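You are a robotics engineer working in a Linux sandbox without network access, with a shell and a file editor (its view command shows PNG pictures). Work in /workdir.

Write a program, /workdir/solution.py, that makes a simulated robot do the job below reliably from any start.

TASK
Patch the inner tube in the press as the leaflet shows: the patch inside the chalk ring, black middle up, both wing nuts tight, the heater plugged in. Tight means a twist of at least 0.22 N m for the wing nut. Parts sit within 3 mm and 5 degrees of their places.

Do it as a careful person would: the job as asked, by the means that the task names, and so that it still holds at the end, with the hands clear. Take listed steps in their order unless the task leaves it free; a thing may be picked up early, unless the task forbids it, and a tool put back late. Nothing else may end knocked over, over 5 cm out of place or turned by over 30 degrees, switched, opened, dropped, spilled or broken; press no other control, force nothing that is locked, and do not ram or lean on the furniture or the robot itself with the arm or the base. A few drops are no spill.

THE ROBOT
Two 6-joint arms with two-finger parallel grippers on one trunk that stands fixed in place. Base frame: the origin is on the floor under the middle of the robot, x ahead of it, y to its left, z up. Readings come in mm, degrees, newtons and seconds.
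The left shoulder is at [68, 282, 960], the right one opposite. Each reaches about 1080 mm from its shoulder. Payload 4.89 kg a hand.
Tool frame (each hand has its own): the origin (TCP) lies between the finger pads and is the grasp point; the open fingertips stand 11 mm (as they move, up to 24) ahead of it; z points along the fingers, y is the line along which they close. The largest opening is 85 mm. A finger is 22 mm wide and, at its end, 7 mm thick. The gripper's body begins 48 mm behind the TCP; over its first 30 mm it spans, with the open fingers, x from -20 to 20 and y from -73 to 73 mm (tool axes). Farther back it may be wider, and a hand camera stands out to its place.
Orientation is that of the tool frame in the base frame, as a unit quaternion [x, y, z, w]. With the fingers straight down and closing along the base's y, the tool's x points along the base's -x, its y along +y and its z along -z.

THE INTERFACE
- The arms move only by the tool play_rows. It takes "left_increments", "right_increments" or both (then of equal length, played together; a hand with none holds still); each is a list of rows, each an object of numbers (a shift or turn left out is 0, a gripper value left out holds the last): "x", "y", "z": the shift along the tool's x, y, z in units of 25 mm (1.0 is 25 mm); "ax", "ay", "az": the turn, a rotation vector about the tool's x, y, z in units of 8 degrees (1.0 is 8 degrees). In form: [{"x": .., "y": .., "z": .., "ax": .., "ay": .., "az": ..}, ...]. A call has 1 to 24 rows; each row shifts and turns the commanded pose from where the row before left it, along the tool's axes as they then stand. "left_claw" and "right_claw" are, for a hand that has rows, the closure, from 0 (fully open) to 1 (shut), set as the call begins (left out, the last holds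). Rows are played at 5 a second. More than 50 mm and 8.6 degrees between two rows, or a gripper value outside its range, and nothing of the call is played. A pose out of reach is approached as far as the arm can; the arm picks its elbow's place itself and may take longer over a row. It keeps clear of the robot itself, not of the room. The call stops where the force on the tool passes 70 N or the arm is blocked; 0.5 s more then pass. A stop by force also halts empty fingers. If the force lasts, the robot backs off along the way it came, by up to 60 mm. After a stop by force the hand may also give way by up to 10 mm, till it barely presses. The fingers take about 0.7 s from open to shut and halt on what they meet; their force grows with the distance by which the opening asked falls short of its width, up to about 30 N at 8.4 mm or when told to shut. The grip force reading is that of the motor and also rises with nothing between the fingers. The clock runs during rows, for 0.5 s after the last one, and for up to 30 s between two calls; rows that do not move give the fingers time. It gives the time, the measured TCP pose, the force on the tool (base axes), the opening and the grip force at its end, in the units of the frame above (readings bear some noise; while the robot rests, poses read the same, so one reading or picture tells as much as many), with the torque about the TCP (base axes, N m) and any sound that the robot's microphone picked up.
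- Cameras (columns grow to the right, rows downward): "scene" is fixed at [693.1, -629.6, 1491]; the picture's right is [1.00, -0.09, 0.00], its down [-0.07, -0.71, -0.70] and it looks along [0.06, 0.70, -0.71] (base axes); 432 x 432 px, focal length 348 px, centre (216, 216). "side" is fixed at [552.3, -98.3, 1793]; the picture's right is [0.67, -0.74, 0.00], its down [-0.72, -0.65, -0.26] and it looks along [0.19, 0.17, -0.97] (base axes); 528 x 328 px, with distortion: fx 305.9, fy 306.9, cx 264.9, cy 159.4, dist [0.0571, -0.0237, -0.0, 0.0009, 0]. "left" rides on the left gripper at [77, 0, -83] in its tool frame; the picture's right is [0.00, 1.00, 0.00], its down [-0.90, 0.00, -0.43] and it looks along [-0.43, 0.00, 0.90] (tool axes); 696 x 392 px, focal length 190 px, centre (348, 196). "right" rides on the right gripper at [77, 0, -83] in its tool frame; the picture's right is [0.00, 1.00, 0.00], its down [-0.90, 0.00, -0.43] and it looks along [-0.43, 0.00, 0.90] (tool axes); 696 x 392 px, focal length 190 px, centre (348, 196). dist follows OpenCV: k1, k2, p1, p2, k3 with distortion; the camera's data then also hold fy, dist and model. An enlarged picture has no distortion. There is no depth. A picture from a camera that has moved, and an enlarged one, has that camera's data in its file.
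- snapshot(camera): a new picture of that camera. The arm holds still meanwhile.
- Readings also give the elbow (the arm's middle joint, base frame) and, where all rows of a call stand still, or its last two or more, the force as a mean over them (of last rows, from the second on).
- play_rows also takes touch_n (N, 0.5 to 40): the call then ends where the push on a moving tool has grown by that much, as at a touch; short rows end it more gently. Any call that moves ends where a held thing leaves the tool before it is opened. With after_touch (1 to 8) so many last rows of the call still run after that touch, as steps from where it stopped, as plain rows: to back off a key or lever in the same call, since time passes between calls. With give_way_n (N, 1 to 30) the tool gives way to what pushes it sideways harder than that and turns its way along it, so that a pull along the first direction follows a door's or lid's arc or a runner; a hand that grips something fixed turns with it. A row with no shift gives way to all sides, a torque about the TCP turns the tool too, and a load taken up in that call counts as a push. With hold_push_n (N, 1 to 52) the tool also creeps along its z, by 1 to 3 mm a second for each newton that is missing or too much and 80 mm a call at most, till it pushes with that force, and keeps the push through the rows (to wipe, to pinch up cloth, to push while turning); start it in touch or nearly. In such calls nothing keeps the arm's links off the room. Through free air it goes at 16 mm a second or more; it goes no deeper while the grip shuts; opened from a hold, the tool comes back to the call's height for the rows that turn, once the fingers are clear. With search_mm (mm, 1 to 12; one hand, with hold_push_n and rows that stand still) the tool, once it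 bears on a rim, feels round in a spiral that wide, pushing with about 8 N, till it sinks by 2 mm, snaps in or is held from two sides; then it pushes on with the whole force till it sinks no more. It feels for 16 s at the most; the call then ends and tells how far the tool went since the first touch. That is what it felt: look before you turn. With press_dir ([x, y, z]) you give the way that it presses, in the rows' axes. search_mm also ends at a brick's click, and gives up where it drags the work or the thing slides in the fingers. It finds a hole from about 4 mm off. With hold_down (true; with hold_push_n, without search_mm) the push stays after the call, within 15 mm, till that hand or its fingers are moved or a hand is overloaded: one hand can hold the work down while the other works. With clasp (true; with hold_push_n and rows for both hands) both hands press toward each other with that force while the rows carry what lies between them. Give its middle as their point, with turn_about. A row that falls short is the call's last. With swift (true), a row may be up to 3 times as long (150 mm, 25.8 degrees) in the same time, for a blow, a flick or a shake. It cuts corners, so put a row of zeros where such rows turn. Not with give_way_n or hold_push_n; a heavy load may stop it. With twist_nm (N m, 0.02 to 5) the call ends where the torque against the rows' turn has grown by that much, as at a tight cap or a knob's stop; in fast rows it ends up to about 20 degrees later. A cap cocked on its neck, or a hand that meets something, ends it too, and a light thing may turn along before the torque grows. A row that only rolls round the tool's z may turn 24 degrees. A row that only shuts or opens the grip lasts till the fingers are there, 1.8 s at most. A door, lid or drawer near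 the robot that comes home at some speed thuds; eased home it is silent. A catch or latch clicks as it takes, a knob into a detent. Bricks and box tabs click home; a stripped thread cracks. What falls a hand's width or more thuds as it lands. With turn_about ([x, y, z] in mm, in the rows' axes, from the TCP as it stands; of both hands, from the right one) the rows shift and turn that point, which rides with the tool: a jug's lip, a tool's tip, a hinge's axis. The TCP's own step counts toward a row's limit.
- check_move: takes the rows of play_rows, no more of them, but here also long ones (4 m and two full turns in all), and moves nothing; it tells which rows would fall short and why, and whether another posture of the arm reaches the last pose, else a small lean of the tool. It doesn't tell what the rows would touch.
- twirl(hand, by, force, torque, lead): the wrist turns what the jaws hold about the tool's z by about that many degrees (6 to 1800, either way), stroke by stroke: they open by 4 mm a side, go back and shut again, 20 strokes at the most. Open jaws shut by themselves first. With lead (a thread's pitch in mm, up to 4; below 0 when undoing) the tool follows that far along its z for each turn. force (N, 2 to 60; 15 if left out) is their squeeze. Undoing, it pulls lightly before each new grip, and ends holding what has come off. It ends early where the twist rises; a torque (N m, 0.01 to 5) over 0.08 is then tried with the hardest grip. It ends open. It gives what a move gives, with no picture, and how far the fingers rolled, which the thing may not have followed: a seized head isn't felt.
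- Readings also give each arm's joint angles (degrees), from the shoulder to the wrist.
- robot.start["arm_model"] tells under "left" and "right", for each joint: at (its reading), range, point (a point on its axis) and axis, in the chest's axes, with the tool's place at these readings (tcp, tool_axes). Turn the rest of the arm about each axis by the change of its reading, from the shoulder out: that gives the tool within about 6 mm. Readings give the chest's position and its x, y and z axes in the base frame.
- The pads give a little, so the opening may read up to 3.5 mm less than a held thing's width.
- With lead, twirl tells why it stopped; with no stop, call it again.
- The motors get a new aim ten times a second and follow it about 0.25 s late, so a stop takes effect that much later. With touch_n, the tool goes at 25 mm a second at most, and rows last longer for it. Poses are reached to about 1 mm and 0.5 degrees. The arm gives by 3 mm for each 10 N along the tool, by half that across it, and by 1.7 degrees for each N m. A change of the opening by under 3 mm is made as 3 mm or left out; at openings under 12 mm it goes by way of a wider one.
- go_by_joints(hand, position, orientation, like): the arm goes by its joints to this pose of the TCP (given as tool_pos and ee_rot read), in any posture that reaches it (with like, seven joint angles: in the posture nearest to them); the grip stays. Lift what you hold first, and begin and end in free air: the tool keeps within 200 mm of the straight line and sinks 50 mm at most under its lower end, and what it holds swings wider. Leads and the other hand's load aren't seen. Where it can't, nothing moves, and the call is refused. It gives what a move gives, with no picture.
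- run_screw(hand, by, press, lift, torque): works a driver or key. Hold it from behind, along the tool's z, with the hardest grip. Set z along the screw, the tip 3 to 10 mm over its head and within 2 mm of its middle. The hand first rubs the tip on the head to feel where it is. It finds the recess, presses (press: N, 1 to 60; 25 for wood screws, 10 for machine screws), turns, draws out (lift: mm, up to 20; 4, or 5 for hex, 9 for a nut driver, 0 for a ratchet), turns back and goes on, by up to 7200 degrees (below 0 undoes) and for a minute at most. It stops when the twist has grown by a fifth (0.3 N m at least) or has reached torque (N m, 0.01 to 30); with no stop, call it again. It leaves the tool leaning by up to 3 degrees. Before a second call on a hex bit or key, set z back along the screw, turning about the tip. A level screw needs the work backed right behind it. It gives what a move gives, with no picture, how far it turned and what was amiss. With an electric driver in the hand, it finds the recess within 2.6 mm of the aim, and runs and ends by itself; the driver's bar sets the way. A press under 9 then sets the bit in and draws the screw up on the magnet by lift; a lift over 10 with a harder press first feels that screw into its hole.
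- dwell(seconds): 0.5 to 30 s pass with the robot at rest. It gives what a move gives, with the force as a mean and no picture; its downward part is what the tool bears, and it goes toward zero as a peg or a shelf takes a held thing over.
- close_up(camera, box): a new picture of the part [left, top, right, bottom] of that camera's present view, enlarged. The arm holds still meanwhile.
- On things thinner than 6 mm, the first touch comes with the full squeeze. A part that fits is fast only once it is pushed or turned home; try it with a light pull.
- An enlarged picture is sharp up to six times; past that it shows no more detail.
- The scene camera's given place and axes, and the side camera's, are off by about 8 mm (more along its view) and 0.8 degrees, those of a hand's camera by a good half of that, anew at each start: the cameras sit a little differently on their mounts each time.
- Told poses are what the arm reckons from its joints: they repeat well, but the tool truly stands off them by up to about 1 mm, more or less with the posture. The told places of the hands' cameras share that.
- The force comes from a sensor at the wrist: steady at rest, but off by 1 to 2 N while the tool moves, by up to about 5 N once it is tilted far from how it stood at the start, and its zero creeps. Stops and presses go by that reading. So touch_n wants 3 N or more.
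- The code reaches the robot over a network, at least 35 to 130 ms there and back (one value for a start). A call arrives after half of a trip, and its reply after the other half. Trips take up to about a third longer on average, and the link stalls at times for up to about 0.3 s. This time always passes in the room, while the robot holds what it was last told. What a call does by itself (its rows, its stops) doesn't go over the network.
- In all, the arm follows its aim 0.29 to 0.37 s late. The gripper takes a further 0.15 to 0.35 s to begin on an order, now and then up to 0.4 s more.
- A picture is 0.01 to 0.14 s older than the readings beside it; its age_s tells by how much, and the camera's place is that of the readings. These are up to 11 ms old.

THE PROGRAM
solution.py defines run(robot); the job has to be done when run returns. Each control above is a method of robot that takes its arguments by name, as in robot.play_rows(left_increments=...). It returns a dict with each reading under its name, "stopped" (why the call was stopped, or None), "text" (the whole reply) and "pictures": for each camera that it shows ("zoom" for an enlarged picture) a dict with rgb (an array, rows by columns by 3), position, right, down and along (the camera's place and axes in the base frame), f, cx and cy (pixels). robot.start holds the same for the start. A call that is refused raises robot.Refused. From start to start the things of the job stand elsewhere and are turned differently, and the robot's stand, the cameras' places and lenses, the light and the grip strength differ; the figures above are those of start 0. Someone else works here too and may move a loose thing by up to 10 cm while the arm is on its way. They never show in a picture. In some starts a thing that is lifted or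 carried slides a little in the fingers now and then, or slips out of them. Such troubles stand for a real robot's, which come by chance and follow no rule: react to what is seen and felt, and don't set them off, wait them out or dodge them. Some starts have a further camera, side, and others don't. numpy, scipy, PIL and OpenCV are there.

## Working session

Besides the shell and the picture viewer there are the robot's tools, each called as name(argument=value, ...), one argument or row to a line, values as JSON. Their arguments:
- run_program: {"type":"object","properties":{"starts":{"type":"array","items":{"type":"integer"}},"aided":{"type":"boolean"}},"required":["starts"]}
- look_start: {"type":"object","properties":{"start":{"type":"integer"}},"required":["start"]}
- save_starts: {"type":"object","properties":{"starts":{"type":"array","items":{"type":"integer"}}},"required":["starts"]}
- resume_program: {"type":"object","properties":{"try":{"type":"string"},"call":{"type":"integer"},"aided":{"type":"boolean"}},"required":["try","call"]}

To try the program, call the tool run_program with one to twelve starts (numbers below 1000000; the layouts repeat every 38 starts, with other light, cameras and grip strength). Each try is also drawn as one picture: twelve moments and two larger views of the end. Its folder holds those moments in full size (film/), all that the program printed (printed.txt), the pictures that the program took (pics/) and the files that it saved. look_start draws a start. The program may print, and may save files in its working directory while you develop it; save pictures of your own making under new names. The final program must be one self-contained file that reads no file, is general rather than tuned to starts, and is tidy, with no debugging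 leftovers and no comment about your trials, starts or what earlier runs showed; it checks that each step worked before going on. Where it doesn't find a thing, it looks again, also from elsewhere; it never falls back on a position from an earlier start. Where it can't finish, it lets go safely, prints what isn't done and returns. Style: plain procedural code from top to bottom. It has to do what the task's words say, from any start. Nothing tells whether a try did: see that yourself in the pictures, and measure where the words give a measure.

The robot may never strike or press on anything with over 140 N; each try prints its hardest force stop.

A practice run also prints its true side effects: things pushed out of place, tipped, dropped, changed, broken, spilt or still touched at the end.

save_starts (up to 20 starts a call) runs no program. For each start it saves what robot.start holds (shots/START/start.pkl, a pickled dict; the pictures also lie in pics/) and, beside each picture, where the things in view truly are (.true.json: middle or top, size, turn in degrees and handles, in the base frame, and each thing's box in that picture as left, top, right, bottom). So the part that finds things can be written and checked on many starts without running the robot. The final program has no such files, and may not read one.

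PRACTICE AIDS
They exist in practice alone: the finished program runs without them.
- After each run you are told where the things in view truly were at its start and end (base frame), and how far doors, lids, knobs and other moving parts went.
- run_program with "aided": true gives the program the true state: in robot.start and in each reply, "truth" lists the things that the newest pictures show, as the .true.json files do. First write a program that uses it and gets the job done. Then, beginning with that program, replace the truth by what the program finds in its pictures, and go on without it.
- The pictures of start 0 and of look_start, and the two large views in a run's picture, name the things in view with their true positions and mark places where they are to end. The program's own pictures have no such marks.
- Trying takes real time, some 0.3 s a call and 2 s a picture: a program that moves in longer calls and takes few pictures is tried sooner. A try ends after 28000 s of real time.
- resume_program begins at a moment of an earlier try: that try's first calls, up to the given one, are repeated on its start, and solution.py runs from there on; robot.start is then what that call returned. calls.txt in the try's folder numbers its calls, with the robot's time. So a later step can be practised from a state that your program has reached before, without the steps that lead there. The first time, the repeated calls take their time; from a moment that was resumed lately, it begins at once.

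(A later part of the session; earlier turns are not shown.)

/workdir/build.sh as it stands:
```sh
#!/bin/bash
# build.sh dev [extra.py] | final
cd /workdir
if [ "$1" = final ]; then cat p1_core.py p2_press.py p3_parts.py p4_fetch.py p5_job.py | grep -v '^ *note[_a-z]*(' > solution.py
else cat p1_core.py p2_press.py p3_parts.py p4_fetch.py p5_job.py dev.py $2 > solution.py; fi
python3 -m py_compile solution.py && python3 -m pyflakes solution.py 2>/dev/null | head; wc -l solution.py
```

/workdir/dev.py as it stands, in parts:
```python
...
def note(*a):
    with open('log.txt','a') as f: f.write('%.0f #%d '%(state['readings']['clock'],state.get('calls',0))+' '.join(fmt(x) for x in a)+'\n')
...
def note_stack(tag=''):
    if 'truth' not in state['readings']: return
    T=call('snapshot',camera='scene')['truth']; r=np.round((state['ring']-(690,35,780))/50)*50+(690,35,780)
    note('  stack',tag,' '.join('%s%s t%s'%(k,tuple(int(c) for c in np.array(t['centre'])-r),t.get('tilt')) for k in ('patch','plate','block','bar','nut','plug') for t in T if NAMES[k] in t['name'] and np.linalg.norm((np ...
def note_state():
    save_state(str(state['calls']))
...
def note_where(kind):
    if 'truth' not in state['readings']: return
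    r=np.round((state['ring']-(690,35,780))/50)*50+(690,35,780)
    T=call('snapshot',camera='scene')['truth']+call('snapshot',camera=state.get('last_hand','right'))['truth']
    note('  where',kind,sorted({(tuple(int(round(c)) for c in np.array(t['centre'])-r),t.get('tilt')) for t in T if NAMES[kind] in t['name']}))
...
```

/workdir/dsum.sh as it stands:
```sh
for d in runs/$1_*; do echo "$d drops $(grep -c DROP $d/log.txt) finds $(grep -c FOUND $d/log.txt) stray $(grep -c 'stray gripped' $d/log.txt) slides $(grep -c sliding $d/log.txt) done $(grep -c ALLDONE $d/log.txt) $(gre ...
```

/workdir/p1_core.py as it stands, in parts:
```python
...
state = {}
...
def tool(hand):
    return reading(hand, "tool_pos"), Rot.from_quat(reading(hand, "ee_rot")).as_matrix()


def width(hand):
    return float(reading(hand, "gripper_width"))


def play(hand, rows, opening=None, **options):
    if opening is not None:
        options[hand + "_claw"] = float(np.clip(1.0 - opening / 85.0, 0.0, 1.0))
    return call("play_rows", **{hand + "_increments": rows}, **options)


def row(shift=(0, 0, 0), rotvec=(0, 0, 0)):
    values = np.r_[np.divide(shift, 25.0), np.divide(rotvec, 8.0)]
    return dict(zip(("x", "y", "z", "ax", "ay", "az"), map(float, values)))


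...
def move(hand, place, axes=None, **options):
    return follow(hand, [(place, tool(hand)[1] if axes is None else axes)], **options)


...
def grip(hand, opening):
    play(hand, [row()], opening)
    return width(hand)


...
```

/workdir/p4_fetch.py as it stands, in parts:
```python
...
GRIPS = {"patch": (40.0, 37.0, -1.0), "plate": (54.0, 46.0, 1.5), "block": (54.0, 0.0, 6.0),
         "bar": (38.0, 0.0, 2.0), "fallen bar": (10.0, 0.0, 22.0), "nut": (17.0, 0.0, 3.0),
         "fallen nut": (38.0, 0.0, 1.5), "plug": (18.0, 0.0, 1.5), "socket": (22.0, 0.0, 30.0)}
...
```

```bash
cd /workdir && grep -v "likely\|inspect\|reached" runs/117_start186/log.txt | cut -c1-150
```

```text
393 #173 FOUND fallen nut [-156.1 23.1 -38.9] 89.14
393 #175   where nut (((-195 -122 -32) 90) ((-155 24 -33) 124))
393 #175 grasp fallen nut ((0.77 180 0 52.10 0) (0.84 190 0 53.78 0) (0.89 170 0 53.78 0))
398 #177 hover fallen nut 0.37 [585.2 -41.8 741.0] [1.21 0.27 0.00] 0.08
406 #183 gripped fallen nut 39.30 [32.5] [-0.17 0.33 0.47] [-0.10 0.40 0.90]
416 #185 stopped touch [585.6 -283.4 766.3] [1.30 2.00 -4.3]
430 #190 FOUND fallen nut [-155.9 -195.9 -38.9] 91.69
430 #192   where nut (((-195 -122 -32) 90) ((-155 -194 -33) 124))
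430 #192 grasp fallen nut ((0.72 180 25 52.10 0) (0.80 190 25 53.78 0) (0.84 170 25 53.78 0))
436 #194 hover fallen nut 0.41 [584.9 -258.0 741.0] [0.73 3.2 0.00] 2.97
444 #200 gripped fallen nut 0.00 [23.7] [0.63 2.29 7.3] [-0.70 4.4 15.7]
456 #204 FOUND fallen nut [-155.9 -202.5 -38.9] 88.23
456 #206   where nut (((-195 -122 -32) 90) ((-156 -202 -32) 90))
456 #206 grasp fallen nut ((1.14 170 0 53.78 0) (1.30 180 0 52.10 0) (1.34 190 0 53.78 0))
462 #208 hover fallen nut 0.53 [583.6 -267.2 741.0] [-0.55 0.58 0.00] -5.44
467 #211 gripped fallen nut 38.10 [32.8] [0.02 0.17 0.47] [0.60 0.00 0.80]
477 #213 stopped touch [583.7 -282.8 767.3] [1.70 1.30 -5.0]
490 #218 FOUND nut [-147.4 -214.0 -38.9] 151.14
490 #220   where nut (((-195 -122 -32) 90) ((-147 -214 -30) 0))
490 #220 grasp nut ((0.74 180 0 31.00 0) (0.77 195 0 31.00 0) (1.10 180 0 24.00 0))
494 #222 hover nut 0.00 [592.7 -279.2 741.0] [0.00 0.00 0.00] 0.00
500 #224 FOUND nut [-140.3 -133.7 -38.9] 166.39
500 #226   where nut (((-195 -122 -32) 90) ((-140 -134 -30) 0))
500 #226 grasp nut ((0.52 180 0 31.00 0) (0.79 195 0 31.00 0) (0.88 180 0 24.00 0))
504 #228 hover nut 0.92 [599.9 -198.9 741.0] [0.11 -0.05 0.00] 0.32
509 #231 gripped nut 16.80 [32.8] [0.31 0.42 -0.45] [0.10 0.10 0.50]
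520 #235 stopped touch [599.2 -199.2 767.7] [0.20 0.00 0.20]
523 #237 ALLDONE
```

```bash
cd /workdir && cat > x_drop8.py <<'E'

import random
random.seed(os.urandom(8))
LEFT=dict(patch=1,plate=1,block=1,bar=1,nut=2,plug=1)
_find=find
def find(kind,*a):
    r=_find(kind,*a)
    note('FOUND',r[1],r[2]-state['ring'])
    return r
def drop(hand,kind):
    play(hand,[row()]*4,width(hand)+7); note('DROP',kind,tool(hand)[0]-state['ring']); grip(hand,GRIPS[kind][1]); note('width',width(hand)); note_where(kind); note_state()
_sink=sink
def sink(hand,kind,place,axes):
    if LEFT[kind]>0 and (kind!='nut' or random.random()<0.7):
        LEFT[kind]-=1
        here=tool(hand)[0]
        move(hand,here+(place-here)*random.uniform(0.0,0.75),axes,step=2.5,touch_n=4.0)
        drop(hand,kind)
    return _sink(hand,kind,place,axes)
_aim_pin=aim_pin
def aim_pin(hand,held,point):
    held=_aim_pin(hand,held,point)
    if LEFT['plug']>0 and random.random()<0.6:
        LEFT['plug']-=1; drop(hand,'plug')
    return held
_let_go=let_go
def let_go():
    if len(state['done'])==6: note('ALLDONE')
    _let_go(); note_stack('end')
E
./build.sh dev x_drop8.py
```

```text
1748 solution.py
```

run_program(
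  starts=[20,96,200,201,202,203,204,205],
  aided=true,
)

```text
start 20: the program ran to its end; ended at 1244 s after 703 calls; force stops 2, the hardest at 70 N; side effects: none; picture: runs/118_start20/film.png
truly, at the start (base frame, mm): rubber patch middle [587.0, 115.0, 761.0], turned -58.0 degrees; round mould plate middle [684.0, 71.0, 744.0], turned 0.0 degrees; heater block middle [660.0, 243.0, 762.0], turned -126.0 degrees; clamp bar middle [605.0, -115.0, 745.0], turned -27.0 degrees; wing nut middle [853.0, -267.0, 748.0], turned 32.0 degrees; wing nut middle [574.0, -319.0, 750.0], turned 70.0 degrees; heater plug middle [858.0, -195.0, 749.0], turned 87.0 degrees; patch rest middle [587.0, 115.0, 750.0], turned -58.0 degrees; blue lead middle [629.0, 461.0, 743.0]; blue plug middle [726.0, 438.0, 746.0], turned -90.0 degrees; blue plug middle [726.0, 484.0, 746.0], turned -90.0 degrees
truly, at the end (base frame, mm): rubber patch middle [743.0, -65.0, 781.0], turned -97.0 degrees; round mould plate middle [753.0, -66.0, 787.0], turned 8.0 degrees; heater block middle [740.0, -65.0, 813.0], turned -90.0 degrees; clamp bar middle [740.0, -65.0, 822.0], turned -90.0 degrees; wing nut middle [686.0, -65.0, 837.0], turned 163.0 degrees; wing nut middle [794.0, -65.0, 837.0], turned -21.0 degrees; heater plug middle [740.0, -65.0, 848.0], turned 0.0 degrees; blue lead middle [629.0, 461.0, 743.0]; orange lead middle [629.0, 559.0, 743.0]; blue plug middle [726.0, 438.0, 746.0], turned -90.0 degrees; blue plug middle [726.0, 484.0, 746.0], turned -90.0 degrees

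start 96: the program ran to its end; ended at 929 s after 550 calls; force stops 2, the hardest at 70 N; side effects: none; picture: runs/118_start96/film.png
truly, at the start (base frame, mm): rubber patch middle [587.0, 115.0, 761.0], turned -58.0 degrees; round mould plate middle [684.0, 71.0, 744.0], turned 0.0 degrees; heater block middle [660.0, 243.0, 762.0], turned -126.0 degrees; clamp bar middle [605.0, -115.0, 745.0], turned -27.0 degrees; wing nut middle [853.0, -267.0, 748.0], turned 32.0 degrees; wing nut middle [574.0, -319.0, 750.0], turned 70.0 degrees; heater plug middle [858.0, -195.0, 749.0], turned 87.0 degrees; patch rest middle [587.0, 115.0, 750.0], turned -58.0 degrees; blue plug middle [726.0, 438.0, 746.0], turned -90.0 degrees; blue lead middle [629.0, 461.0, 743.0]; blue plug middle [726.0, 484.0, 746.0], turned -90.0 degrees; orange plug middle [726.0, 536.0, 746.0], turned -90.0 degrees; orange lead middle [629.0, 559.0, 743.0]; orange plug middle [726.0, 582.0, 746.0], turned -90.0 degrees
truly, at the end (base frame, mm): rubber patch middle [744.0, -66.0, 781.0], turned -92.0 degrees; round mould plate middle [745.0, -66.0, 787.0], turned 12.0 degrees; heater block middle [741.0, -65.0, 813.0], turned -90.0 degrees; clamp bar middle [741.0, -65.0, 822.0], turned -90.0 degrees; wing nut middle [686.0, -65.0, 837.0], turned 164.0 degrees; wing nut middle [794.0, -65.0, 837.0], turned -14.0 degrees; heater plug middle [740.0, -65.0, 848.0], turned 0.0 degrees; blue lead middle [629.0, 461.0, 743.0]; orange lead middle [629.0, 559.0, 743.0]; blue plug middle [726.0, 438.0, 746.0], turned -90.0 degrees; blue plug middle [726.0, 484.0, 746.0], turned -90.0 degrees; orange plug middle [726.0, 536.0, 746.0], turned -90.0 degrees

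start 200: the program ran to its end; ended at 996 s after 624 calls; force stops 1, the hardest at 70 N; side effects: none; picture: runs/118_start200/film.png
truly, at the start (base frame, mm): rubber patch middle [675.0, 52.0, 761.0], turned -99.0 degrees; round mould plate middle [696.0, 260.0, 744.0], turned 14.0 degrees; heater block middle [696.0, 367.0, 762.0], turned 68.0 degrees; clamp bar middle [779.0, -171.0, 745.0], turned 51.0 degrees; wing nut middle [745.0, 171.0, 750.0], turned -79.0 degrees; wing nut middle [761.0, -66.0, 750.0], turned -168.0 degrees; heater plug middle [967.0, -79.0, 749.0], turned 88.0 degrees; patch rest middle [675.0, 52.0, 750.0], turned -99.0 degrees
truly, at the end (base frame, mm): rubber patch middle [842.0, 34.0, 781.0], turned -131.0 degrees; round mould plate middle [843.0, 35.0, 787.0], turned 17.0 degrees; heater block middle [841.0, 35.0, 813.0], turned 90.0 degrees; clamp bar middle [841.0, 36.0, 822.0], turned 90.0 degrees; wing nut middle [786.0, 35.0, 837.0], turned 161.0 degrees; wing nut middle [894.0, 35.0, 837.0], turned 155.0 degrees; heater plug middle [841.0, 35.0, 848.0], turned 0.0 degrees; blue lead middle [729.0, 561.0, 743.0]

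start 201: the program ran to its end; ended at 778 s after 510 calls; force stops 0; side effects: none; picture: runs/118_start201/film.png
truly, at the start (base frame, mm): rubber patch middle [636.0, -28.0, 761.0], turned -125.0 degrees; round mould plate middle [666.0, -165.0, 744.0], turned -105.0 degrees; heater block middle [691.0, 125.0, 762.0], turned 47.0 degrees; clamp bar middle [687.0, -411.0, 745.0], turned -106.0 degrees; wing nut middle [606.0, -295.0, 750.0], turned 124.0 degrees; wing nut middle [731.0, -313.0, 750.0], turned 75.0 degrees; heater plug middle [953.0, -287.0, 749.0], turned 84.0 degrees; patch rest middle [636.0, -28.0, 750.0], turned -125.0 degrees
truly, at the end (base frame, mm): rubber patch middle [791.0, -165.0, 781.0], turned -155.0 degrees; round mould plate middle [790.0, -167.0, 787.0], turned -118.0 degrees; heater block middle [790.0, -165.0, 813.0], turned 90.0 degrees; clamp bar middle [789.0, -165.0, 822.0], turned -90.0 degrees; wing nut middle [844.0, -165.0, 837.0], turned 160.0 degrees; wing nut middle [736.0, -165.0, 837.0], turned -15.0 degrees; heater plug middle [790.0, -164.0, 848.0], turned 0.0 degrees; orange lead middle [679.0, 459.0, 743.0]; blue lead middle [679.0, 361.0, 743.0]; orange plug middle [776.0, 436.0, 746.0], turned -90.0 degrees; orange plug middle [776.0, 482.0, 746.0], turned -90.0 degrees

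start 202: the program ran to its end; ended at 1061 s after 593 calls; force stops 1, the hardest at 70 N; side effects: none; picture: runs/118_start202/film.png
truly, at the start (base frame, mm): rubber patch middle [587.0, 41.0, 761.0], turned -109.0 degrees; round mould plate middle [584.0, -68.0, 744.0], turned -41.0 degrees; heater block middle [674.0, 148.0, 762.0], turned 173.0 degrees; clamp bar middle [749.0, -343.0, 745.0], turned -172.0 degrees; wing nut middle [606.0, -224.0, 750.0], turned 152.0 degrees; wing nut middle [611.0, -287.0, 750.0], turned -64.0 degrees; heater plug middle [863.0, -219.0, 749.0], turned 89.0 degrees; patch rest middle [587.0, 41.0, 750.0], turned -109.0 degrees; blue lead middle [629.0, 411.0, 743.0]; blue plug middle [726.0, 388.0, 746.0], turned -90.0 degrees; blue plug middle [726.0, 434.0, 746.0], turned -90.0 degrees; orange plug middle [726.0, 486.0, 746.0], turned -90.0 degrees; orange lead middle [629.0, 509.0, 743.0]; heater lead middle [939.0, -243.0, 744.0]
truly, at the end (base frame, mm): rubber patch middle [742.0, -112.0, 781.0], turned -145.0 degrees; round mould plate middle [745.0, -110.0, 787.0], turned -62.0 degrees; heater block middle [739.0, -115.0, 813.0], turned 90.0 degrees; clamp bar middle [740.0, -115.0, 822.0], turned -90.0 degrees; wing nut middle [686.0, -115.0, 837.0], turned 167.0 degrees; wing nut middle [794.0, -115.0, 837.0], turned -19.0 degrees; heater plug middle [739.0, -115.0, 849.0], turned 0.0 degrees; blue lead middle [629.0, 411.0, 743.0]; orange lead middle [629.0, 509.0, 743.0]; blue plug middle [726.0, 434.0, 746.0], turned -90.0 degrees; orange plug middle [726.0, 486.0, 746.0], turned -90.0 degrees; blue plug middle [726.0, 388.0, 746.0], turned -90.0 degrees

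start 203: the program ran to its end; ended at 865 s after 530 calls; force stops 0; side effects: none; picture: runs/118_start203/film.png
truly, at the start (base frame, mm): rubber patch middle [709.0, 95.0, 761.0], turned -86.0 degrees; round mould plate middle [706.0, -82.0, 744.0], turned 157.0 degrees; heater block middle [759.0, 266.0, 762.0], turned -137.0 degrees; clamp bar middle [763.0, -337.0, 745.0], turned -61.0 degrees; wing nut middle [698.0, -219.0, 750.0], turned 22.0 degrees; wing nut middle [764.0, -222.0, 750.0], turned 144.0 degrees; heater plug middle [974.0, -171.0, 749.0], turned 83.0 degrees; patch rest middle [709.0, 95.0, 750.0], turned -86.0 degrees
truly, at the end (base frame, mm): rubber patch middle [841.0, -66.0, 781.0], turned -107.0 degrees; round mould plate middle [840.0, -65.0, 787.0], turned 135.0 degrees; heater block middle [839.0, -65.0, 813.0], turned -90.0 degrees; clamp bar middle [840.0, -65.0, 822.0], turned -90.0 degrees; wing nut middle [894.0, -65.0, 837.0], turned -30.0 degrees; wing nut middle [786.0, -65.0, 837.0], turned 172.0 degrees; heater plug middle [839.0, -65.0, 848.0], turned 0.0 degrees; blue lead middle [729.0, 461.0, 743.0]; orange lead middle [729.0, 559.0, 743.0]

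start 204: the program ran to its end; ended at 1485 s after 760 calls; force stops 0; side effects: none; picture: runs/118_start204/film.png
truly, at the start (base frame, mm): rubber patch middle [679.0, 35.0, 761.0], turned -103.0 degrees; round mould plate middle [901.0, 119.0, 744.0], turned -44.0 degrees; heater block middle [819.0, 330.0, 762.0], turned 128.0 degrees; clamp bar middle [864.0, -338.0, 745.0], turned 10.0 degrees; wing nut middle [745.0, -174.0, 750.0], turned 151.0 degrees; wing nut middle [715.0, -86.0, 750.0], turned -111.0 degrees; heater plug middle [958.0, -184.0, 749.0], turned 84.0 degrees; patch rest middle [679.0, 35.0, 750.0], turned -103.0 degrees
truly, at the end (base frame, mm): rubber patch middle [838.0, -65.0, 781.0], turned -126.0 degrees; round mould plate middle [837.0, -65.0, 787.0], turned -10.0 degrees; heater block middle [839.0, -65.0, 813.0], turned 90.0 degrees; clamp bar middle [841.0, -66.0, 822.0], turned 90.0 degrees; wing nut middle [786.0, -65.0, 837.0], turned 172.0 degrees; wing nut middle [894.0, -65.0, 837.0], turned 149.0 degrees; heater plug middle [893.0, -125.0, 763.0], turned -24.0 degrees; blue lead middle [729.0, 461.0, 743.0]; orange lead middle [729.0, 559.0, 743.0]
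Stopped because the plug could not be picked up. Not done: plug

start 205: the program ran to its end; ended at 761 s after 425 calls; force stops 0; side effects: none; picture: runs/118_start205/film.png
truly, at the start (base frame, mm): rubber patch middle [677.0, 23.0, 761.0], turned -68.0 degrees; round mould plate middle [686.0, 110.0, 744.0], turned -91.0 degrees; heater block middle [696.0, 246.0, 762.0], turned -3.0 degrees; clamp bar middle [715.0, -394.0, 745.0], turned -70.0 degrees; wing nut middle [624.0, -145.0, 750.0], turned 112.0 degrees; wing nut middle [641.0, -81.0, 750.0], turned 138.0 degrees; heater plug middle [909.0, -248.0, 749.0], turned 88.0 degrees; patch rest middle [677.0, 23.0, 750.0], turned -68.0 degrees
truly, at the end (base frame, mm): rubber patch middle [734.0, -7.0, 748.0], turned -77.0 degrees; round mould plate middle [686.0, 110.0, 744.0], turned -91.0 degrees; heater block middle [696.0, 246.0, 762.0], turned -3.0 degrees; clamp bar middle [715.0, -394.0, 745.0], turned -70.0 degrees; wing nut middle [624.0, -145.0, 750.0], turned 112.0 degrees; wing nut middle [641.0, -81.0, 750.0], turned 138.0 degrees; heater plug middle [909.0, -248.0, 749.0], turned 88.0 degrees; blue lead middle [679.0, 411.0, 743.0]; orange lead middle [679.0, 509.0, 743.0]; blue plug middle [776.0, 434.0, 746.0], turned -90.0 degrees; orange plug middle [776.0, 486.0, 746.0], turned -90.0 degrees
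Stopped because the patch could not be picked up. Not done: patch, plate, block, bar, wing nuts, plug
```

```bash
cd /workdir && cp final_v10.py solution.py; bash dsum.sh 118; for d in runs/118_*; do echo $d; grep -A2 DROP $d/log.txt | grep -v "^--" | paste - - - | sed 's/[0-9]* #[0-9]* width/ w/; s/[0-9]* #[0-9]*   where//' | cut -c1-170; grep "stack end" $d/log.txt; done
```

```text
runs/118_start20 drops 6 finds 22 stray 0 slides 2 done 1 
runs/118_start200 drops 7 finds 11 stray 0 slides 0 done 1 
runs/118_start201 drops 5 finds 8 stray 0 slides 0 done 1 
runs/118_start202 drops 5 finds 17 stray 0 slides 2 done 1 
runs/118_start203 drops 7 finds 9 stray 0 slides 0 done 1 
runs/118_start204 drops 7 finds 38 stray 0 slides 30 done 0 <run_path>.Trouble: the plug could not be picked up
runs/118_start205 drops 0 finds 31 stray 10 slides 10 done 0 <run_path>.Trouble: the patch could not be picked up
runs/118_start96 drops 6 finds 9 stray 0 slides 0 done 1 
runs/118_start20
85 #52 DROP patch [-0.79 -0.66 34.1]	 w 36.80	 patch (((1 0 1) 0))
118 #82 DROP plate [0.21 -0.36 36.3]	 w 45.60	 plate (((1 0 7) 0))
156 #111 DROP block [0.81 -0.36 70.3]	 w 22.00	 block (((0 0 33) 0))
196 #137 DROP bar [-0.29 -1.86 83.5]	 w 0.00	 bar (((0 -1 42) 0))
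844 #439 DROP nut [-52.8 -0.06 83.2]	 w 16.80	 nut (((-54 0 64) 0) ((54 0 57) 0))
864 #458 DROP nut [-49.6 -0.66 87.6]	 w 3.20	 nut (((-54 0 64) 0) ((54 0 57) 0))
1244 #703   stack end patch(3,0,1) t0 plate(13,-1,7) t0 block(0,0,33) t0 bar(0,0,42) t0 nut(-54,0,57) t0 nut(54,0,57) t0 plug(0,0,68) t1
runs/118_start200
84 #49 DROP patch [-0.39 0.44 29.7]	 w 37.20	 patch (((1 2 1) 0))
140 #99 DROP plate [0.61 -0.06 33.6]	 w 46.50	 plate (((0 0 7) 0))
186 #132 DROP block [-0.29 0.14 71.4]	 w 22.00	 block (((0 0 33) 0))
231 #162 DROP bar [0.31 1.04 79.5]	 w 0.00	 bar (((1 0 42) 0))
277 #192 DROP nut [55.0 0.84 88.2]	 w 12.80	 nut (((-95 136 -30) 0) ((54 0 64) 0))
523 #333 DROP nut [-51.9 -0.66 87.5]	 w 3.20	 nut (((-54 0 64) 0) ((54 0 57) 0))
892 #554 DROP plug [-14.7 7.4 98.6]	 w 25.20	 plug (((1 6 82) 30))
996 #624   stack end patch(2,-1,1) t0 plate(3,0,7) t0 block(1,0,33) t0 bar(1,1,42) t0 nut(-54,0,57) t0 nut(54,0,57) t0 plug(1,0,68) t1
runs/118_start201
85 #52 DROP patch [0.43 1.50 35.4]	 w 36.70	 patch (((2 1 1) 0))
140 #104 DROP plate [1.13 0.10 36.1]	 w 46.00	 plate (((1 -1 7) 0))
178 #133 DROP block [-1.47 1.20 74.1]	 w 21.80	 block (((0 0 33) 0))
219 #162 DROP bar [-0.97 1.40 69.6]	 w 21.80	 bar (((-1 0 42) 0))
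254 #186 DROP nut [54.4 1.60 88.1]	 w 3.10	 nut (((-59 -148 -30) 0) ((54 0 64) 0))
778 #510   stack end patch(1,0,1) t0 plate(0,-2,7) t0 block(0,0,33) t0 bar(-1,0,42) t0 nut(54,0,57) t0 nut(-54,0,57) t0 plug(0,1,68) t1
runs/118_start202
86 #52 DROP patch [-1.50 0.22 34.3]	 w 36.80	 patch (((0 -1 1) 0))
118 #79 DROP plate [0.60 1.02 38.4]	 w 46.40	 plate (((1 0 7) 0))
160 #108 DROP block [-0.70 0.32 72.4]	 w 22.10	 block (((0 0 33) 0))
279 #168 DROP bar [-0.30 0.12 74.9]	 w 22.10	 bar (((0 -1 42) 0))
784 #466 DROP plug [-17.6 7.5 98.9]	 w 0.00	 plug (((94 -82 -27) 83))
1060 #593   stack end patch(2,3,1) t0 plate(5,5,7) t0 block(-1,0,33) t0 bar(0,0,42) t0 nut(-54,0,57) t0 nut(54,0,57) t0 plug(-1,0,69) t1
runs/118_start203
87 #49 DROP patch [-0.26 -0.36 33.7]	 w 36.80	 patch (((1 -1 1) 0))
138 #88 DROP plate [-0.06 0.14 37.0]	 w 46.40	 plate (((0 0 7) 0))
183 #118 DROP block [-0.86 -0.26 72.3]	 w 22.10	 block (((0 0 33) 0))
229 #145 DROP bar [-0.26 -0.06 72.1]	 w 22.10	 bar (((0 0 42) 0))
266 #171 DROP nut [54.3 0.44 86.1]	 w 3.20	 nut (((-76 -157 -30) 0) ((54 0 64) 0))
424 #260 DROP nut [-54.1 -0.96 87.2]	 w 3.20	 nut (((-54 0 64) 0) ((54 0 57) 0))
764 #465 DROP plug [-15.4 -0.86 98.4]	 w 0.00	 plug (((107 -97 -28) 85))
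865 #530   stack end patch(1,-1,1) t0 plate(0,0,7) t0 block(-1,0,33) t0 bar(0,0,42) t0 nut(54,0,57) t0 nut(-54,0,57) t0 plug(-1,0,68) t0
runs/118_start204
92 #52 DROP patch [-1.15 0.60 31.9]	 w 37.20	 patch (((0 0 1) 0))
139 #86 DROP plate [-1.05 -0.20 39.2]	 w 46.40	 plate (((1 1 7) 0))
183 #115 DROP block [-0.35 0.50 65.3]	 w 22.00	 block (((-1 0 33) 0))
265 #155 DROP bar [-0.25 0.80 70.9]	 w 22.00	 bar (((1 -1 42) 0))
304 #182 DROP nut [52.7 0.80 85.5]	 w 16.80	 nut (((-95 -109 -30) 0) ((54 0 64) 0))
334 #210 DROP nut [53.0 2.00 91.8]	 w 3.20	 nut (((-95 -109 -30) 0) ((54 0 64) 0))
813 #483 DROP plug [-16.1 7.3 98.2]	 w 0.00	 plug (((37 -62 11) 93))
1484 #760   stack end patch(-2,0,1) t0 plate(-3,0,7) t0 block(-1,0,33) t0 bar(1,-1,42) t0 nut(-54,0,57) t0 nut(54,0,57) t0
runs/118_start205
761 #425   stack end 
runs/118_start96
84 #51 DROP patch [-1.75 -1.69 37.7]	 w 36.80	 patch (((1 0 1) 0))
116 #78 DROP plate [-0.15 -1.29 29.3]	 w 44.10	 plate (((1 -3 7) 0))
200 #137 DROP block [-1.05 -1.49 64.2]	 w 22.00	 block (((1 0 33) 0))
238 #164 DROP bar [-1.05 -1.79 88.5]	 w 0.00	 bar (((0 -1 42) 0))
379 #233 DROP nut [54.9 -1.49 89.8]	 w 6.30	 nut (((54 0 64) 0) ((113 -202 -32) 90))
565 #323 DROP nut [-53.5 -1.49 86.1]	 w 3.10	 nut (((-54 0 64) 0) ((54 0 57) 0))
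929 #550   stack end patch(4,-1,1) t0 plate(5,-1,7) t0 block(1,0,33) t0 bar(1,0,42) t0 nut(-54,0,57) t0 nut(54,0,57) t0 plug(0,0,68) t1
```

```bash
cd /workdir; for s in 20 96 200 202; do echo "== $s"; grep -nE "stack|limit|blocked" runs/118_start$s/log.txt | cut -c1-200; done
```

```text
== 20
27:94 #63   stack  patch(1,0,1) t0
47:125 #91   stack  patch(1,0,1) t0 plate(1,1,7) t0
71:164 #120   stack  patch(3,0,1) t0 plate(13,-1,7) t0 block(0,0,33) t0
88:200 #142 stopped stopped in row 5 (right hand): the force on the tool passed its limit at 70 N (the reading [740.7 -66.7 859.4] [0.20 0.20 0.70]
91:203 #146   stack  patch(3,0,1) t0 plate(13,-1,7) t0 block(0,0,33) t0 bar(0,0,42) t0
116:245 #166   stack  patch(3,0,1) t0 plate(13,-1,7) t0 block(0,0,33) t0 bar(0,0,42) t0
150:379 #232   stack  patch(3,0,1) t0 plate(13,-1,7) t0 block(0,0,33) t0 bar(0,0,42) t0 nut(54,0,57) t0
325:871 #467   stack  patch(3,0,1) t0 plate(13,-1,7) t0 block(0,0,33) t0 bar(0,0,42) t0 nut(-54,0,64) t0 nut(54,0,57) t0
339:973 #514   stack  patch(3,0,1) t0 plate(13,-1,7) t0 block(0,0,33) t0 bar(0,0,42) t0 nut(-54,0,57) t0 nut(54,0,57) t0
346:1168 #653   stack  patch(3,0,1) t0 plate(13,-1,7) t0 block(0,0,33) t0 bar(0,0,42) t0 nut(-54,0,57) t0 nut(54,0,57) t0
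380:1237 #700   stack  patch(3,0,1) t0 plate(13,-1,7) t0 block(0,0,33) t0 bar(0,0,42) t0 nut(-54,0,57) t0 nut(54,0,57) t0 plug(0,0,68) t1
382:1244 #703   stack end patch(3,0,1) t0 plate(13,-1,7) t0 block(0,0,33) t0 bar(0,0,42) t0 nut(-54,0,57) t0 nut(54,0,57) t0 plug(0,0,68) t1
== 96
26:94 #62   stack  patch(1,0,1) t0
47:124 #87   stack  patch(1,-1,1) t0 plate(1,-5,7) t0
55:145 #106   stack  patch(1,-1,1) t0 plate(1,0,7) t0
73:169 #119   stack  patch(1,-1,1) t0 plate(1,0,7) t0
95:208 #146   stack  patch(4,-1,1) t0 plate(5,-1,7) t0 block(1,0,33) t0
112:243 #169 stopped stopped in row 7 (right hand): the force on the tool passed its limit at 70 N (the reading [739.1 -66.1 858.8] [-0.10 -0.10 0.50]
115:246 #173   stack  patch(4,-1,1) t0 plate(5,-1,7) t0 block(1,0,33) t0 bar(1,0,42) t0
156:387 #242   stack  patch(4,-1,1) t0 plate(5,-1,7) t0 block(1,0,33) t0 bar(1,0,42) t0 nut(54,0,64) t0
170:490 #288   stack  patch(4,-1,1) t0 plate(5,-1,7) t0 block(1,0,33) t0 bar(1,0,42) t0 nut(54,0,57) t0
199:572 #332   stack  patch(4,-1,1) t0 plate(5,-1,7) t0 block(1,0,33) t0 bar(1,0,42) t0 nut(-54,0,64) t0 nut(54,0,57) t0
213:678 #381   stack  patch(4,-1,1) t0 plate(5,-1,7) t0 block(1,0,33) t0 bar(1,0,42) t0 nut(-54,0,57) t0 nut(54,0,57) t0
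220:844 #495   stack  patch(4,-1,1) t0 plate(5,-1,7) t0 block(1,0,33) t0 bar(1,0,42) t0 nut(-54,0,57) t0 nut(54,0,57) t0
258:922 #547   stack  patch(4,-1,1) t0 plate(5,-1,7) t0 block(1,0,33) t0 bar(1,0,42) t0 nut(-54,0,57) t0 nut(54,0,57) t0 plug(0,0,68) t1
260:929 #550   stack end patch(4,-1,1) t0 plate(5,-1,7) t0 block(1,0,33) t0 bar(1,0,42) t0 nut(-54,0,57) t0 nut(54,0,57) t0 plug(0,0,68) t1
== 200
25:92 #60   stack  patch(1,2,1) t0
34:114 #82   stack  patch(1,0,1) t0
54:147 #108   stack  patch(0,0,1) t0 plate(0,0,7) t0
89:193 #141   stack  patch(2,-1,1) t0 plate(3,-1,7) t0 block(0,0,33) t0
108:235 #167 stopped stopped in row 6 (right hand): the force on the tool passed its limit at 70 N (the reading [839.0 35.2 858.4] [-0.10 0.50 4.7]
111:238 #171   stack  patch(2,-1,1) t0 plate(3,0,7) t0 block(1,0,33) t0 bar(1,1,42) t0
134:296 #208   stack  patch(2,-1,1) t0 plate(3,0,7) t0 block(1,0,33) t0 bar(1,1,42) t0
148:336 #230   stack  patch(2,-1,1) t0 plate(3,0,7) t0 block(1,0,33) t0 bar(1,1,42) t0
181:485 #313   stack  patch(2,-1,1) t0 plate(3,0,7) t0 block(1,0,33) t0 bar(1,1,42) t0 nut(54,0,57) t0
200:530 #342   stack  patch(2,-1,1) t0 plate(3,0,7) t0 block(1,0,33) t0 bar(1,1,42) t0 nut(-54,0,64) t0 nut(54,0,57) t0
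214:638 #394   stack  patch(2,-1,1) t0 plate(3,0,7) t0 block(1,0,33) t0 bar(1,1,42) t0 nut(-54,0,57) t0 nut(54,0,57) t0
221:843 #527   stack  patch(2,-1,1) t0 plate(3,0,7) t0 block(1,0,33) t0 bar(1,1,42) t0 nut(-54,0,57) t0 nut(54,0,57) t0
277:988 #621   stack  patch(2,-1,1) t0 plate(3,0,7) t0 block(1,0,33) t0 bar(1,1,42) t0 nut(-54,0,57) t0 nut(54,0,57) t0 plug(1,0,68) t1
279:996 #624   stack end patch(2,-1,1) t0 plate(3,0,7) t0 block(1,0,33) t0 bar(1,1,42) t0 nut(-54,0,57) t0 nut(54,0,57) t0 plug(1,0,68) t1
== 202
27:95 #63   stack  patch(0,-1,1) t0
48:126 #88   stack  patch(0,-1,1) t0 plate(1,0,7) t0
72:168 #117   stack  patch(2,3,1) t0 plate(4,5,7) t0 block(0,0,33) t0
118:287 #177   stack  patch(2,3,1) t0 plate(4,5,7) t0 block(-1,0,33) t0 bar(0,0,42) t0
154:424 #245   stack  patch(2,3,1) t0 plate(4,5,7) t0 block(-1,0,33) t0 bar(0,0,42) t0 nut(54,0,57) t0
188:569 #323   stack  patch(2,3,1) t0 plate(4,5,7) t0 block(-1,0,33) t0 bar(0,0,42) t0 nut(-54,0,57) t0 nut(54,0,57) t0
195:743 #444   stack  patch(2,3,1) t0 plate(5,5,7) t0 block(-1,0,33) t0 bar(0,0,42) t0 nut(-54,0,57) t0 nut(54,0,57) t0
244:870 #499 slid [-0.29 23.2 18.0] [2.10 0.20 6.0] stopped in row 4 (right hand): the force on the tool passed its limit at 70 N (the readings are from after the stop); the commanded pose is now the 
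318:1053 #590   stack  patch(2,3,1) t0 plate(5,5,7) t0 block(-1,0,33) t0 bar(0,0,42) t0 nut(-54,0,57) t0 nut(54,0,57) t0 plug(-1,0,69) t1
320:1060 #593   stack end patch(2,3,1) t0 plate(5,5,7) t0 block(-1,0,33) t0 bar(0,0,42) t0 nut(-54,0,57) t0 nut(54,0,57) t0 plug(-1,0,69) t1
```

```bash
cd /workdir && sed -n 60,92p runs/118_start20/log.txt | grep -v likely | cut -c1-230; echo; sed -n 151,325p runs/118_start20/log.txt | grep -E "FOUND|grasp|gripped|slid|stopped|drag" | cut -c1-150 | head -70
```

```text
134 #95 hover block 0.87 [661.3 243.1 740.7] [-0.37 0.19 -0.00] 0.01
141 #100 reached [0.28 -0.64 0.30] [-0.00 0.00 0.00] [0.30 0.10 0.80]
143 #101 gripped block 54.00 [28.4] [0.08 -0.64 0.30] [-0.90 -0.10 0.50]
149 #104 held block 0.78 54.00 [0.56 0.08 -0.49] [-0.09 -0.11 -0.06]
153 #109   truth block [-1.23 1.65 -0.15] yaw -90.00 tilt 0
156 #111 DROP block [0.81 -0.36 70.3]
158 #112 width 22.00
158 #114   where block (((0 0 33) 0))
160 #116 stopped touch [741.5 -65.4 851.0] [0.00 0.60 1.00]
160 #116 lowered block [0.34 0.41 32.4] -3.15 [0.00 0.60 1.00]
164 #119 placed block (0.80 0.80) [-0.37 0.49 0.00]
164 #120   stack  patch(3,0,1) t0 plate(13,-1,7) t0 block(0,0,33) t0
164 #120 STEP bar
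172 #122 inspect right ((0.77 bar [605.5 -115.5 740.7] 62.30) (0.45 fallen bar [611.1 -114.2 740.7] 62.40))
172 #122 FOUND bar [-135.2 -50.5 -40.0]
172 #122 grasp bar ((0.60 0 0 52.00 0) (0.95 0 0 45.00 0) (1.56 180 0 52.00 0))
177 #124 hover bar 0.76 [605.7 -116.1 740.7] [0.13 -0.57 0.00] -0.10
181 #126 reached [0.44 0.35 -0.22] [-0.00 0.00 0.00] [-0.10 0.10 1.50]
183 #127 gripped bar 37.90 [29.0] [0.34 0.55 -0.12] [-1.80 -0.40 4.6]
188 #130 held bar 0.93 37.90 [0.57 0.31 0.43] [0.42 0.48 -0.21]
192 #135   truth bar [-1.23 -0.35 -0.65] yaw -90.00 tilt 1
196 #137 DROP bar [-0.29 -1.86 83.5]
198 #138 width 0.00
198 #140   where bar (((0 -1 42) 0))
200 #142 stopped stopped in row 5 (right hand): the force on the tool passed its limit at 70 N (the reading [740.7 -66.7 859.4] [0.20 0.20 0.70]
200 #142 lowered bar [-0.41 -1.04 17.8] -0.02 [0.20 0.20 0.70]
203 #145 placed bar (0.52 0.51) [-0.03 0.18 0.00]
203 #146   stack  patch(3,0,1) t0 plate(13,-1,7) t0 block(0,0,33) t0 bar(0,0,42) t0
203 #146 STEP wing nuts

414 #248 FOUND fallen nut [113.0 -202.6 -40.0]
414 #248 grasp fallen nut ((2.03 190 0 46.78 0) (2.27 170 0 53.78 0) (2.32 180 0 52.10 0))
430 #256 gripped fallen nut 37.90 [29.1] [-0.77 -0.09 -0.91] [0.20 0.30 0.80]
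439 #258 stopped stopped in row 7 (right hand): the held thing left the tool; the commanded pose is now the [677.2 -145.6 906.1] [-0.50 -0.50 1.70]
458 #268 FOUND fallen nut [116.6 -136.0 -40.0]
458 #268 grasp fallen nut ((2.38 190 15 53.78 0) (2.73 190 15 46.78 0) (4.51 190 0 53.78 0))
474 #276 gripped fallen nut 31.20 [28.5] [0.06 0.06 -0.30] [0.70 0.00 0.90]
490 #282 FOUND fallen nut [116.7 -136.4 -40.0]
490 #282 grasp fallen nut ((1.82 180 0 52.10 0) (2.44 180 0 45.10 0) (3.63 170 0 53.78 0))
506 #289 gripped fallen nut 32.30 [29.0] [-0.36 0.05 0.49] [0.10 0.30 1.20]
522 #295 FOUND fallen nut [118.7 -139.4 -40.0]
522 #295 grasp fallen nut ((3.59 170 0 53.78 0) (4.54 170 0 46.78 0) (5.02 190 0 53.78 0))
529 #297 stopped touch [856.2 -206.5 782.2] [-0.40 -0.40 1.80]
529 #297 sliding fallen nut [-51.7 18.8 0.00] [0.17 -0.02 19.9] (-0.00 [0.00 0.00]) [-0.40 -0.40 1.80]
535 #298 slid [-13.1 3.7 21.1] [0.60 -3.0 7.5] None
538 #299 slid [-50.9 17.8 6.5] [0.40 -0.10 0.80] None
568 #312 FOUND fallen nut [-129.9 155.9 -40.0]
568 #312 grasp fallen nut ((1.48 180 0 52.10 0) (1.64 170 0 53.78 0) (1.89 180 0 45.10 0))
582 #320 gripped fallen nut 9.90 [29.1] [0.71 0.80 5.5] [0.00 1.90 11.7]
593 #324 FOUND fallen nut [-129.1 146.9 -40.0]
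593 #324 grasp fallen nut ((3.61 170 0 53.78 0) (3.76 170 0 46.78 0) (5.44 180 0 45.10 0))
604 #331 stopped touch [604.5 84.8 766.1] [-0.10 -0.10 1.70]
607 #333 stopped touch [604.9 83.8 766.2] [-0.40 0.50 1.10]
608 #334 gripped fallen nut 10.80 [28.5] [-0.09 1.51 7.8] [-1.50 2.30 12.6]
618 #338 FOUND fallen nut [-134.0 138.7 -40.0]
618 #338 grasp fallen nut ((11.36 170 0 46.78 0) (11.89 170 0 53.78 0) (12.61 180 0 45.10 0))
628 #344 stopped touch [598.9 73.3 775.2] [0.40 0.10 1.00]
630 #346 stopped touch [599.8 72.2 774.0] [0.10 0.40 0.40]
630 #346 gripped fallen nut 47.20 [0.10] [0.44 -0.36 9.4] [0.10 0.40 0.40]
638 #350 FOUND fallen nut [-133.9 138.9 -40.0]
638 #350 grasp fallen nut ((6.10 120 0 52.00 0) (6.12 270 0 52.00 0) (6.15 105 0 52.00 0))
646 #352 stopped touch [610.4 74.8 780.7] [-0.80 0.40 2.10]
646 #352 sliding fallen nut [-47.6 -27.5 0.00] [-0.21 -0.40 18.4] (30.00 [0.00 0.00]) [-0.80 0.40 2.10]
652 #353 slid [-14.6 -8.0 19.3] [0.80 1.10 4.5] None
655 #354 slid [-48.2 -28.3 1.70] [0.80 0.20 1.20] None
663 #357 FOUND fallen nut [-140.8 138.1 -40.0]
663 #357 grasp fallen nut ((14.33 170 0 53.78 0) (14.53 170 0 46.78 0) (15.07 180 0 52.10 0))
674 #364 stopped touch [592.4 70.6 774.4] [0.20 -0.50 1.10]
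676 #366 stopped touch [592.8 70.9 774.4] [0.20 -0.20 2.40]
676 #366 gripped fallen nut 54.00 [0.20] [0.54 -0.05 9.8] [0.20 -0.20 2.40]
685 #370 FOUND fallen nut [-140.6 138.4 -40.0]
685 #370 grasp fallen nut ((6.13 105 0 52.00 0) (6.14 270 0 52.00 0) (6.18 90 0 52.00 0))
694 #372 stopped touch [595.2 79.2 766.9] [-0.60 -0.30 1.80]
702 #376 dragged [-45.1 0.51 1.09] 17.60 [0.40 0.40 0.30]
713 #380 FOUND fallen nut [-188.9 136.5 -40.0]
713 #380 grasp fallen nut ((0.47 190 0 53.78 0) (0.58 170 0 53.78 0) (0.63 180 0 52.10 0))
725 #387 gripped fallen nut 38.80 [28.5] [0.54 0.03 0.09] [0.20 0.00 1.20]
739 #390 stopped touch [586.0 -83.2 765.1] [-0.40 -0.90 2.00]
751 #394 FOUND fallen nut [-155.9 4.3 -40.0]
751 #394 grasp fallen nut ((1.12 190 25 53.78 0) (1.48 190 25 46.78 0) (2.54 190 15 53.78 0))
767 #402 gripped fallen nut 9.90 [28.7] [0.22 -0.16 0.14] [0.40 0.60 0.70]
778 #406 FOUND fallen nut [-146.2 -6.8 -40.0]
778 #406 grasp fallen nut ((1.11 190 0 53.78 0) (1.44 180 0 52.10 0) (1.46 190 0 46.78 0))
793 #414 gripped fallen nut 37.90 [28.7] [0.73 0.06 -0.51] [0.00 0.20 0.60]
804 #416 stopped touch [586.9 -82.3 764.8] [0.00 -0.90 3.2]
817 #421 FOUND nut [-158.1 -15.5 -40.0]
817 #421 grasp nut ((1.02 0 0 31.00 0) (1.18 -15 0 31.00 0) (1.26 15 0 31.00 0))
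831 #429 gripped nut 16.80 [29.2] [0.65 0.19 -1.03] [-0.40 0.40 1.10]
847 #444 stopped touch [688.0 -65.8 863.9] [-0.30 0.00 1.60]
868 #463 stopped touch [690.9 -65.9 869.0] [-0.30 0.50 1.70]
```

```bash
cd /workdir && grep -v likely runs/118_start205/log.txt | head -60 | cut -c1-200
```

```text
4 #4 press 0.28 [754.0 -92.1 755.2] ([794.7 -117.6 780.2] 23.85)
24 #15 calibrate right (5 5 5 5 5) [3.4 -4.9 -0.90 -0.15 -0.10 0.11 790.1 -115.3 780.2 -0.40] [0.07 0.17 0.43]
46 #26 calibrate left (5 5 3 4 5) [4.8 3.7 4.0 0.60 0.00 -0.01 789.8 -115.5 779.5 -0.50] [0.04 0.11 0.32]
56 #32 STEP patch
64 #35 inspect right ((0.90 patch [676.4 22.8 760.2] 6.82) (0.48 stray patch [678.0 22.8 757.9] -113.72))
64 #35 FOUND patch [-113.4 138.3 -19.3]
64 #35 grasp patch ((0.37 15 0 54.20 0) (0.39 30 0 54.17 0) (0.42 0 0 54.17 0))
67 #37 hover patch 1.00 [676.1 22.9 760.2] [-0.30 0.10 -0.00] 6.37
73 #42 reached [-0.10 -0.14 0.47] [-0.00 0.00 0.00] [0.10 0.30 0.70]
74 #43 gripped patch 40.00 [7.6] [-0.10 -0.24 0.57] [-0.20 0.30 0.50]
77 #44 stopped stopped in row 10 (right hand): the held thing left the tool; the commanded pose is now th [771.4 -55.3 818.1] [-0.30 0.80 0.30]
82 #48 placed patch (0.00 0.00) [0.00 0.00 0.00]
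82 #49   stack  
91 #53 inspect right ((0.48 stray patch [736.4 -20.1 746.4] -100.29) (0.48 stray patch [731.7 -19.0 744.8] -68.70))
91 #53 FOUND stray patch [-53.4 95.3 -33.1]
97 #55 stray ([735.4 -20.3 743.5] -91.94 35.83)
102 #57 stopped touch [735.3 -19.5 772.9] [-0.60 -0.10 0.90]
104 #58 stray gripped patch 350 0 [-0.95 -4.4 9.7] 39.20
105 #59 not lifted stopped in row 3 (right hand): the force on the tool changed by as much as was asked; the commanded pose now lies on the row's line, as far along as the tool got 37.60 [-1.10 0.40 6
113 #62 stopped touch [735.3 -20.2 779.0] [0.00 0.00 0.90]
113 #62 sliding patch [0.00 55.0 0.00] [-0.05 0.11 17.1] (-0.00 [0.00 0.00]) [0.00 0.00 0.90]
118 #63 slid [-0.25 16.3 8.0] [0.40 -1.40 4.1] None
122 #64 slid [0.45 54.4 2.11] [-0.60 -4.6 7.3] None
125 #67 inspect right ((0.61 patch [737.4 -21.1 740.2] -5.75) (0.48 stray patch [731.5 -17.5 761.3] -130.03))
125 #67 FOUND patch [-52.4 94.4 -39.3]
125 #67 grasp patch ((88.14 345 0 47.20 0) (88.46 165 0 47.20 0) (88.80 345 0 54.20 0))
129 #69 hover patch 0.36 [737.8 -20.6 740.2] [0.43 0.46 -0.00] -3.91
132 #71 stopped touch [737.0 -20.6 776.2] [-0.20 -0.10 0.70]
135 #73 reached [0.06 0.35 15.0] [-0.68 0.00 0.00] [0.00 0.20 1.20]
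135 #73 gripped patch 46.80 [0.00] [0.06 0.35 15.0] [0.00 0.20 1.20]
140 #77 inspect right ((0.53 patch [737.9 -19.4 740.2] 3.16) (0.51 patch [733.0 -16.8 760.2] 2.32))
140 #77 FOUND patch [-52.0 96.0 -39.3]
140 #77 grasp patch ((93.70 330 15 47.17 0) (93.95 150 -15 47.17 0) (94.25 330 0 47.17 0))
144 #79 hover patch 0.29 [738.4 -21.1 740.2] [0.52 -1.64 -0.00] -0.75
151 #84 stopped touch [732.4 -18.5 775.5] [0.50 0.30 -0.30]
154 #86 reached [-0.11 -0.27 12.2] [-2.74 0.00 0.00] [-0.60 -1.00 -0.10]
154 #86 gripped patch 47.20 [0.70] [-0.11 -0.27 12.2] [-0.60 -1.00 -0.10]
160 #90 inspect right ((0.58 patch [738.6 -19.2 740.2] 3.64) (0.48 stray patch [734.3 -20.1 753.5] -112.93))
160 #90 FOUND patch [-51.2 96.2 -39.3]
160 #90 grasp patch ((98.28 345 0 54.20 0) (98.67 165 0 54.20 0) (99.30 345 0 47.20 0))
162 #92 stray ([735.1 -19.8 744.9] -90.13 35.86)
168 #94 stopped touch [735.4 -19.2 773.2] [0.10 0.20 0.70]
169 #95 stray gripped patch 0 0 [0.38 -4.3 8.2] 38.80
170 #96 not lifted stopped in row 3 (right hand): the force on the tool changed by as much as was asked; the commanded pose now lies on the row's line, as far along as the tool got 37.20 [-1.20 0.10 5
178 #99 stopped touch [734.9 -19.7 778.6] [0.10 0.10 1.10]
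178 #99 sliding patch [0.00 55.0 0.00] [-0.22 0.09 16.7] (-0.00 [0.00 0.00]) [0.10 0.10 1.10]
183 #100 slid [-0.32 16.8 7.8] [1.30 -1.90 3.8] None
186 #101 slid [0.68 54.4 2.01] [-0.50 -4.9 6.7] None
190 #104 inspect right ((0.64 patch [737.3 -20.4 740.2] -3.83) (0.48 stray patch [731.5 -16.9 760.0] -130.95))
190 #104 FOUND patch [-52.6 95.1 -39.3]
190 #104 grasp patch ((89.35 345 0 47.20 0) (89.68 165 0 47.20 0) (89.69 345 0 54.20 0))
194 #106 hover patch 0.38 [737.7 -19.8 740.2] [0.41 0.61 -0.00] -4.51
200 #111 stopped touch [737.3 -20.0 776.2] [-0.10 0.20 1.30]
203 #113 stopped touch [737.3 -19.8 776.2] [0.10 -0.20 1.10]
203 #113 reached [-0.36 -0.02 14.7] [-0.00 0.00 0.00] [0.10 -0.20 1.10]
203 #113 gripped patch 47.20 [0.20] [-0.36 -0.02 14.7] [0.10 -0.20 1.10]
208 #117 inspect right ((0.54 patch [737.9 -18.3 740.2] 3.31) (0.48 stray patch [734.6 -19.1 752.5] -113.23))
208 #117 FOUND patch [-51.9 97.2 -39.3]
208 #117 grasp patch ((95.77 345 0 54.20 0) (96.16 165 0 54.20 0) (96.49 345 0 47.20 0))
211 #119 hover patch 0.31 [737.8 -19.3 740.2] [-0.16 -1.02 -0.00] 1.31
```

```bash
cd /workdir && python3 rv.py 118_205 raw 55 67 69 92; sed -n '/#59 not lifted/p' runs/118_start205/log.txt; grep -E "not lifted" runs/118_start205/log.txt | sed 's/stopped in row.*got//' | cut -c1-100
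```

```text
105 #59 not lifted stopped in row 3 (right hand): the force on the tool changed by as much as was asked; the commanded pose now lies on the row's line, as far along as the tool got 37.60 [-1.10 0.40 6.0]
105 #59 not lifted  37.60 [-1.10 0.40 6.0]
170 #96 not lifted  37.20 [-1.20 0.10 5.6]
236 #136 not lifted  37.60 [-1.60 0.40 5.7]
305 #173 not lifted None 37.20 [0.50 0.00 -0.20]
370 #210 not lifted None 37.60 [0.10 0.50 -0.40]
436 #248 not lifted None 37.20 [0.60 0.10 -0.20]
503 #285 not lifted None 37.20 [0.10 0.10 0.10]
573 #322 not lifted None 37.20 [-0.10 0.40 0.00]
637 #356 not lifted None 37.20 [0.10 0.10 0.00]
704 #396 not lifted None 37.20 [0.00 0.00 -0.20]
```

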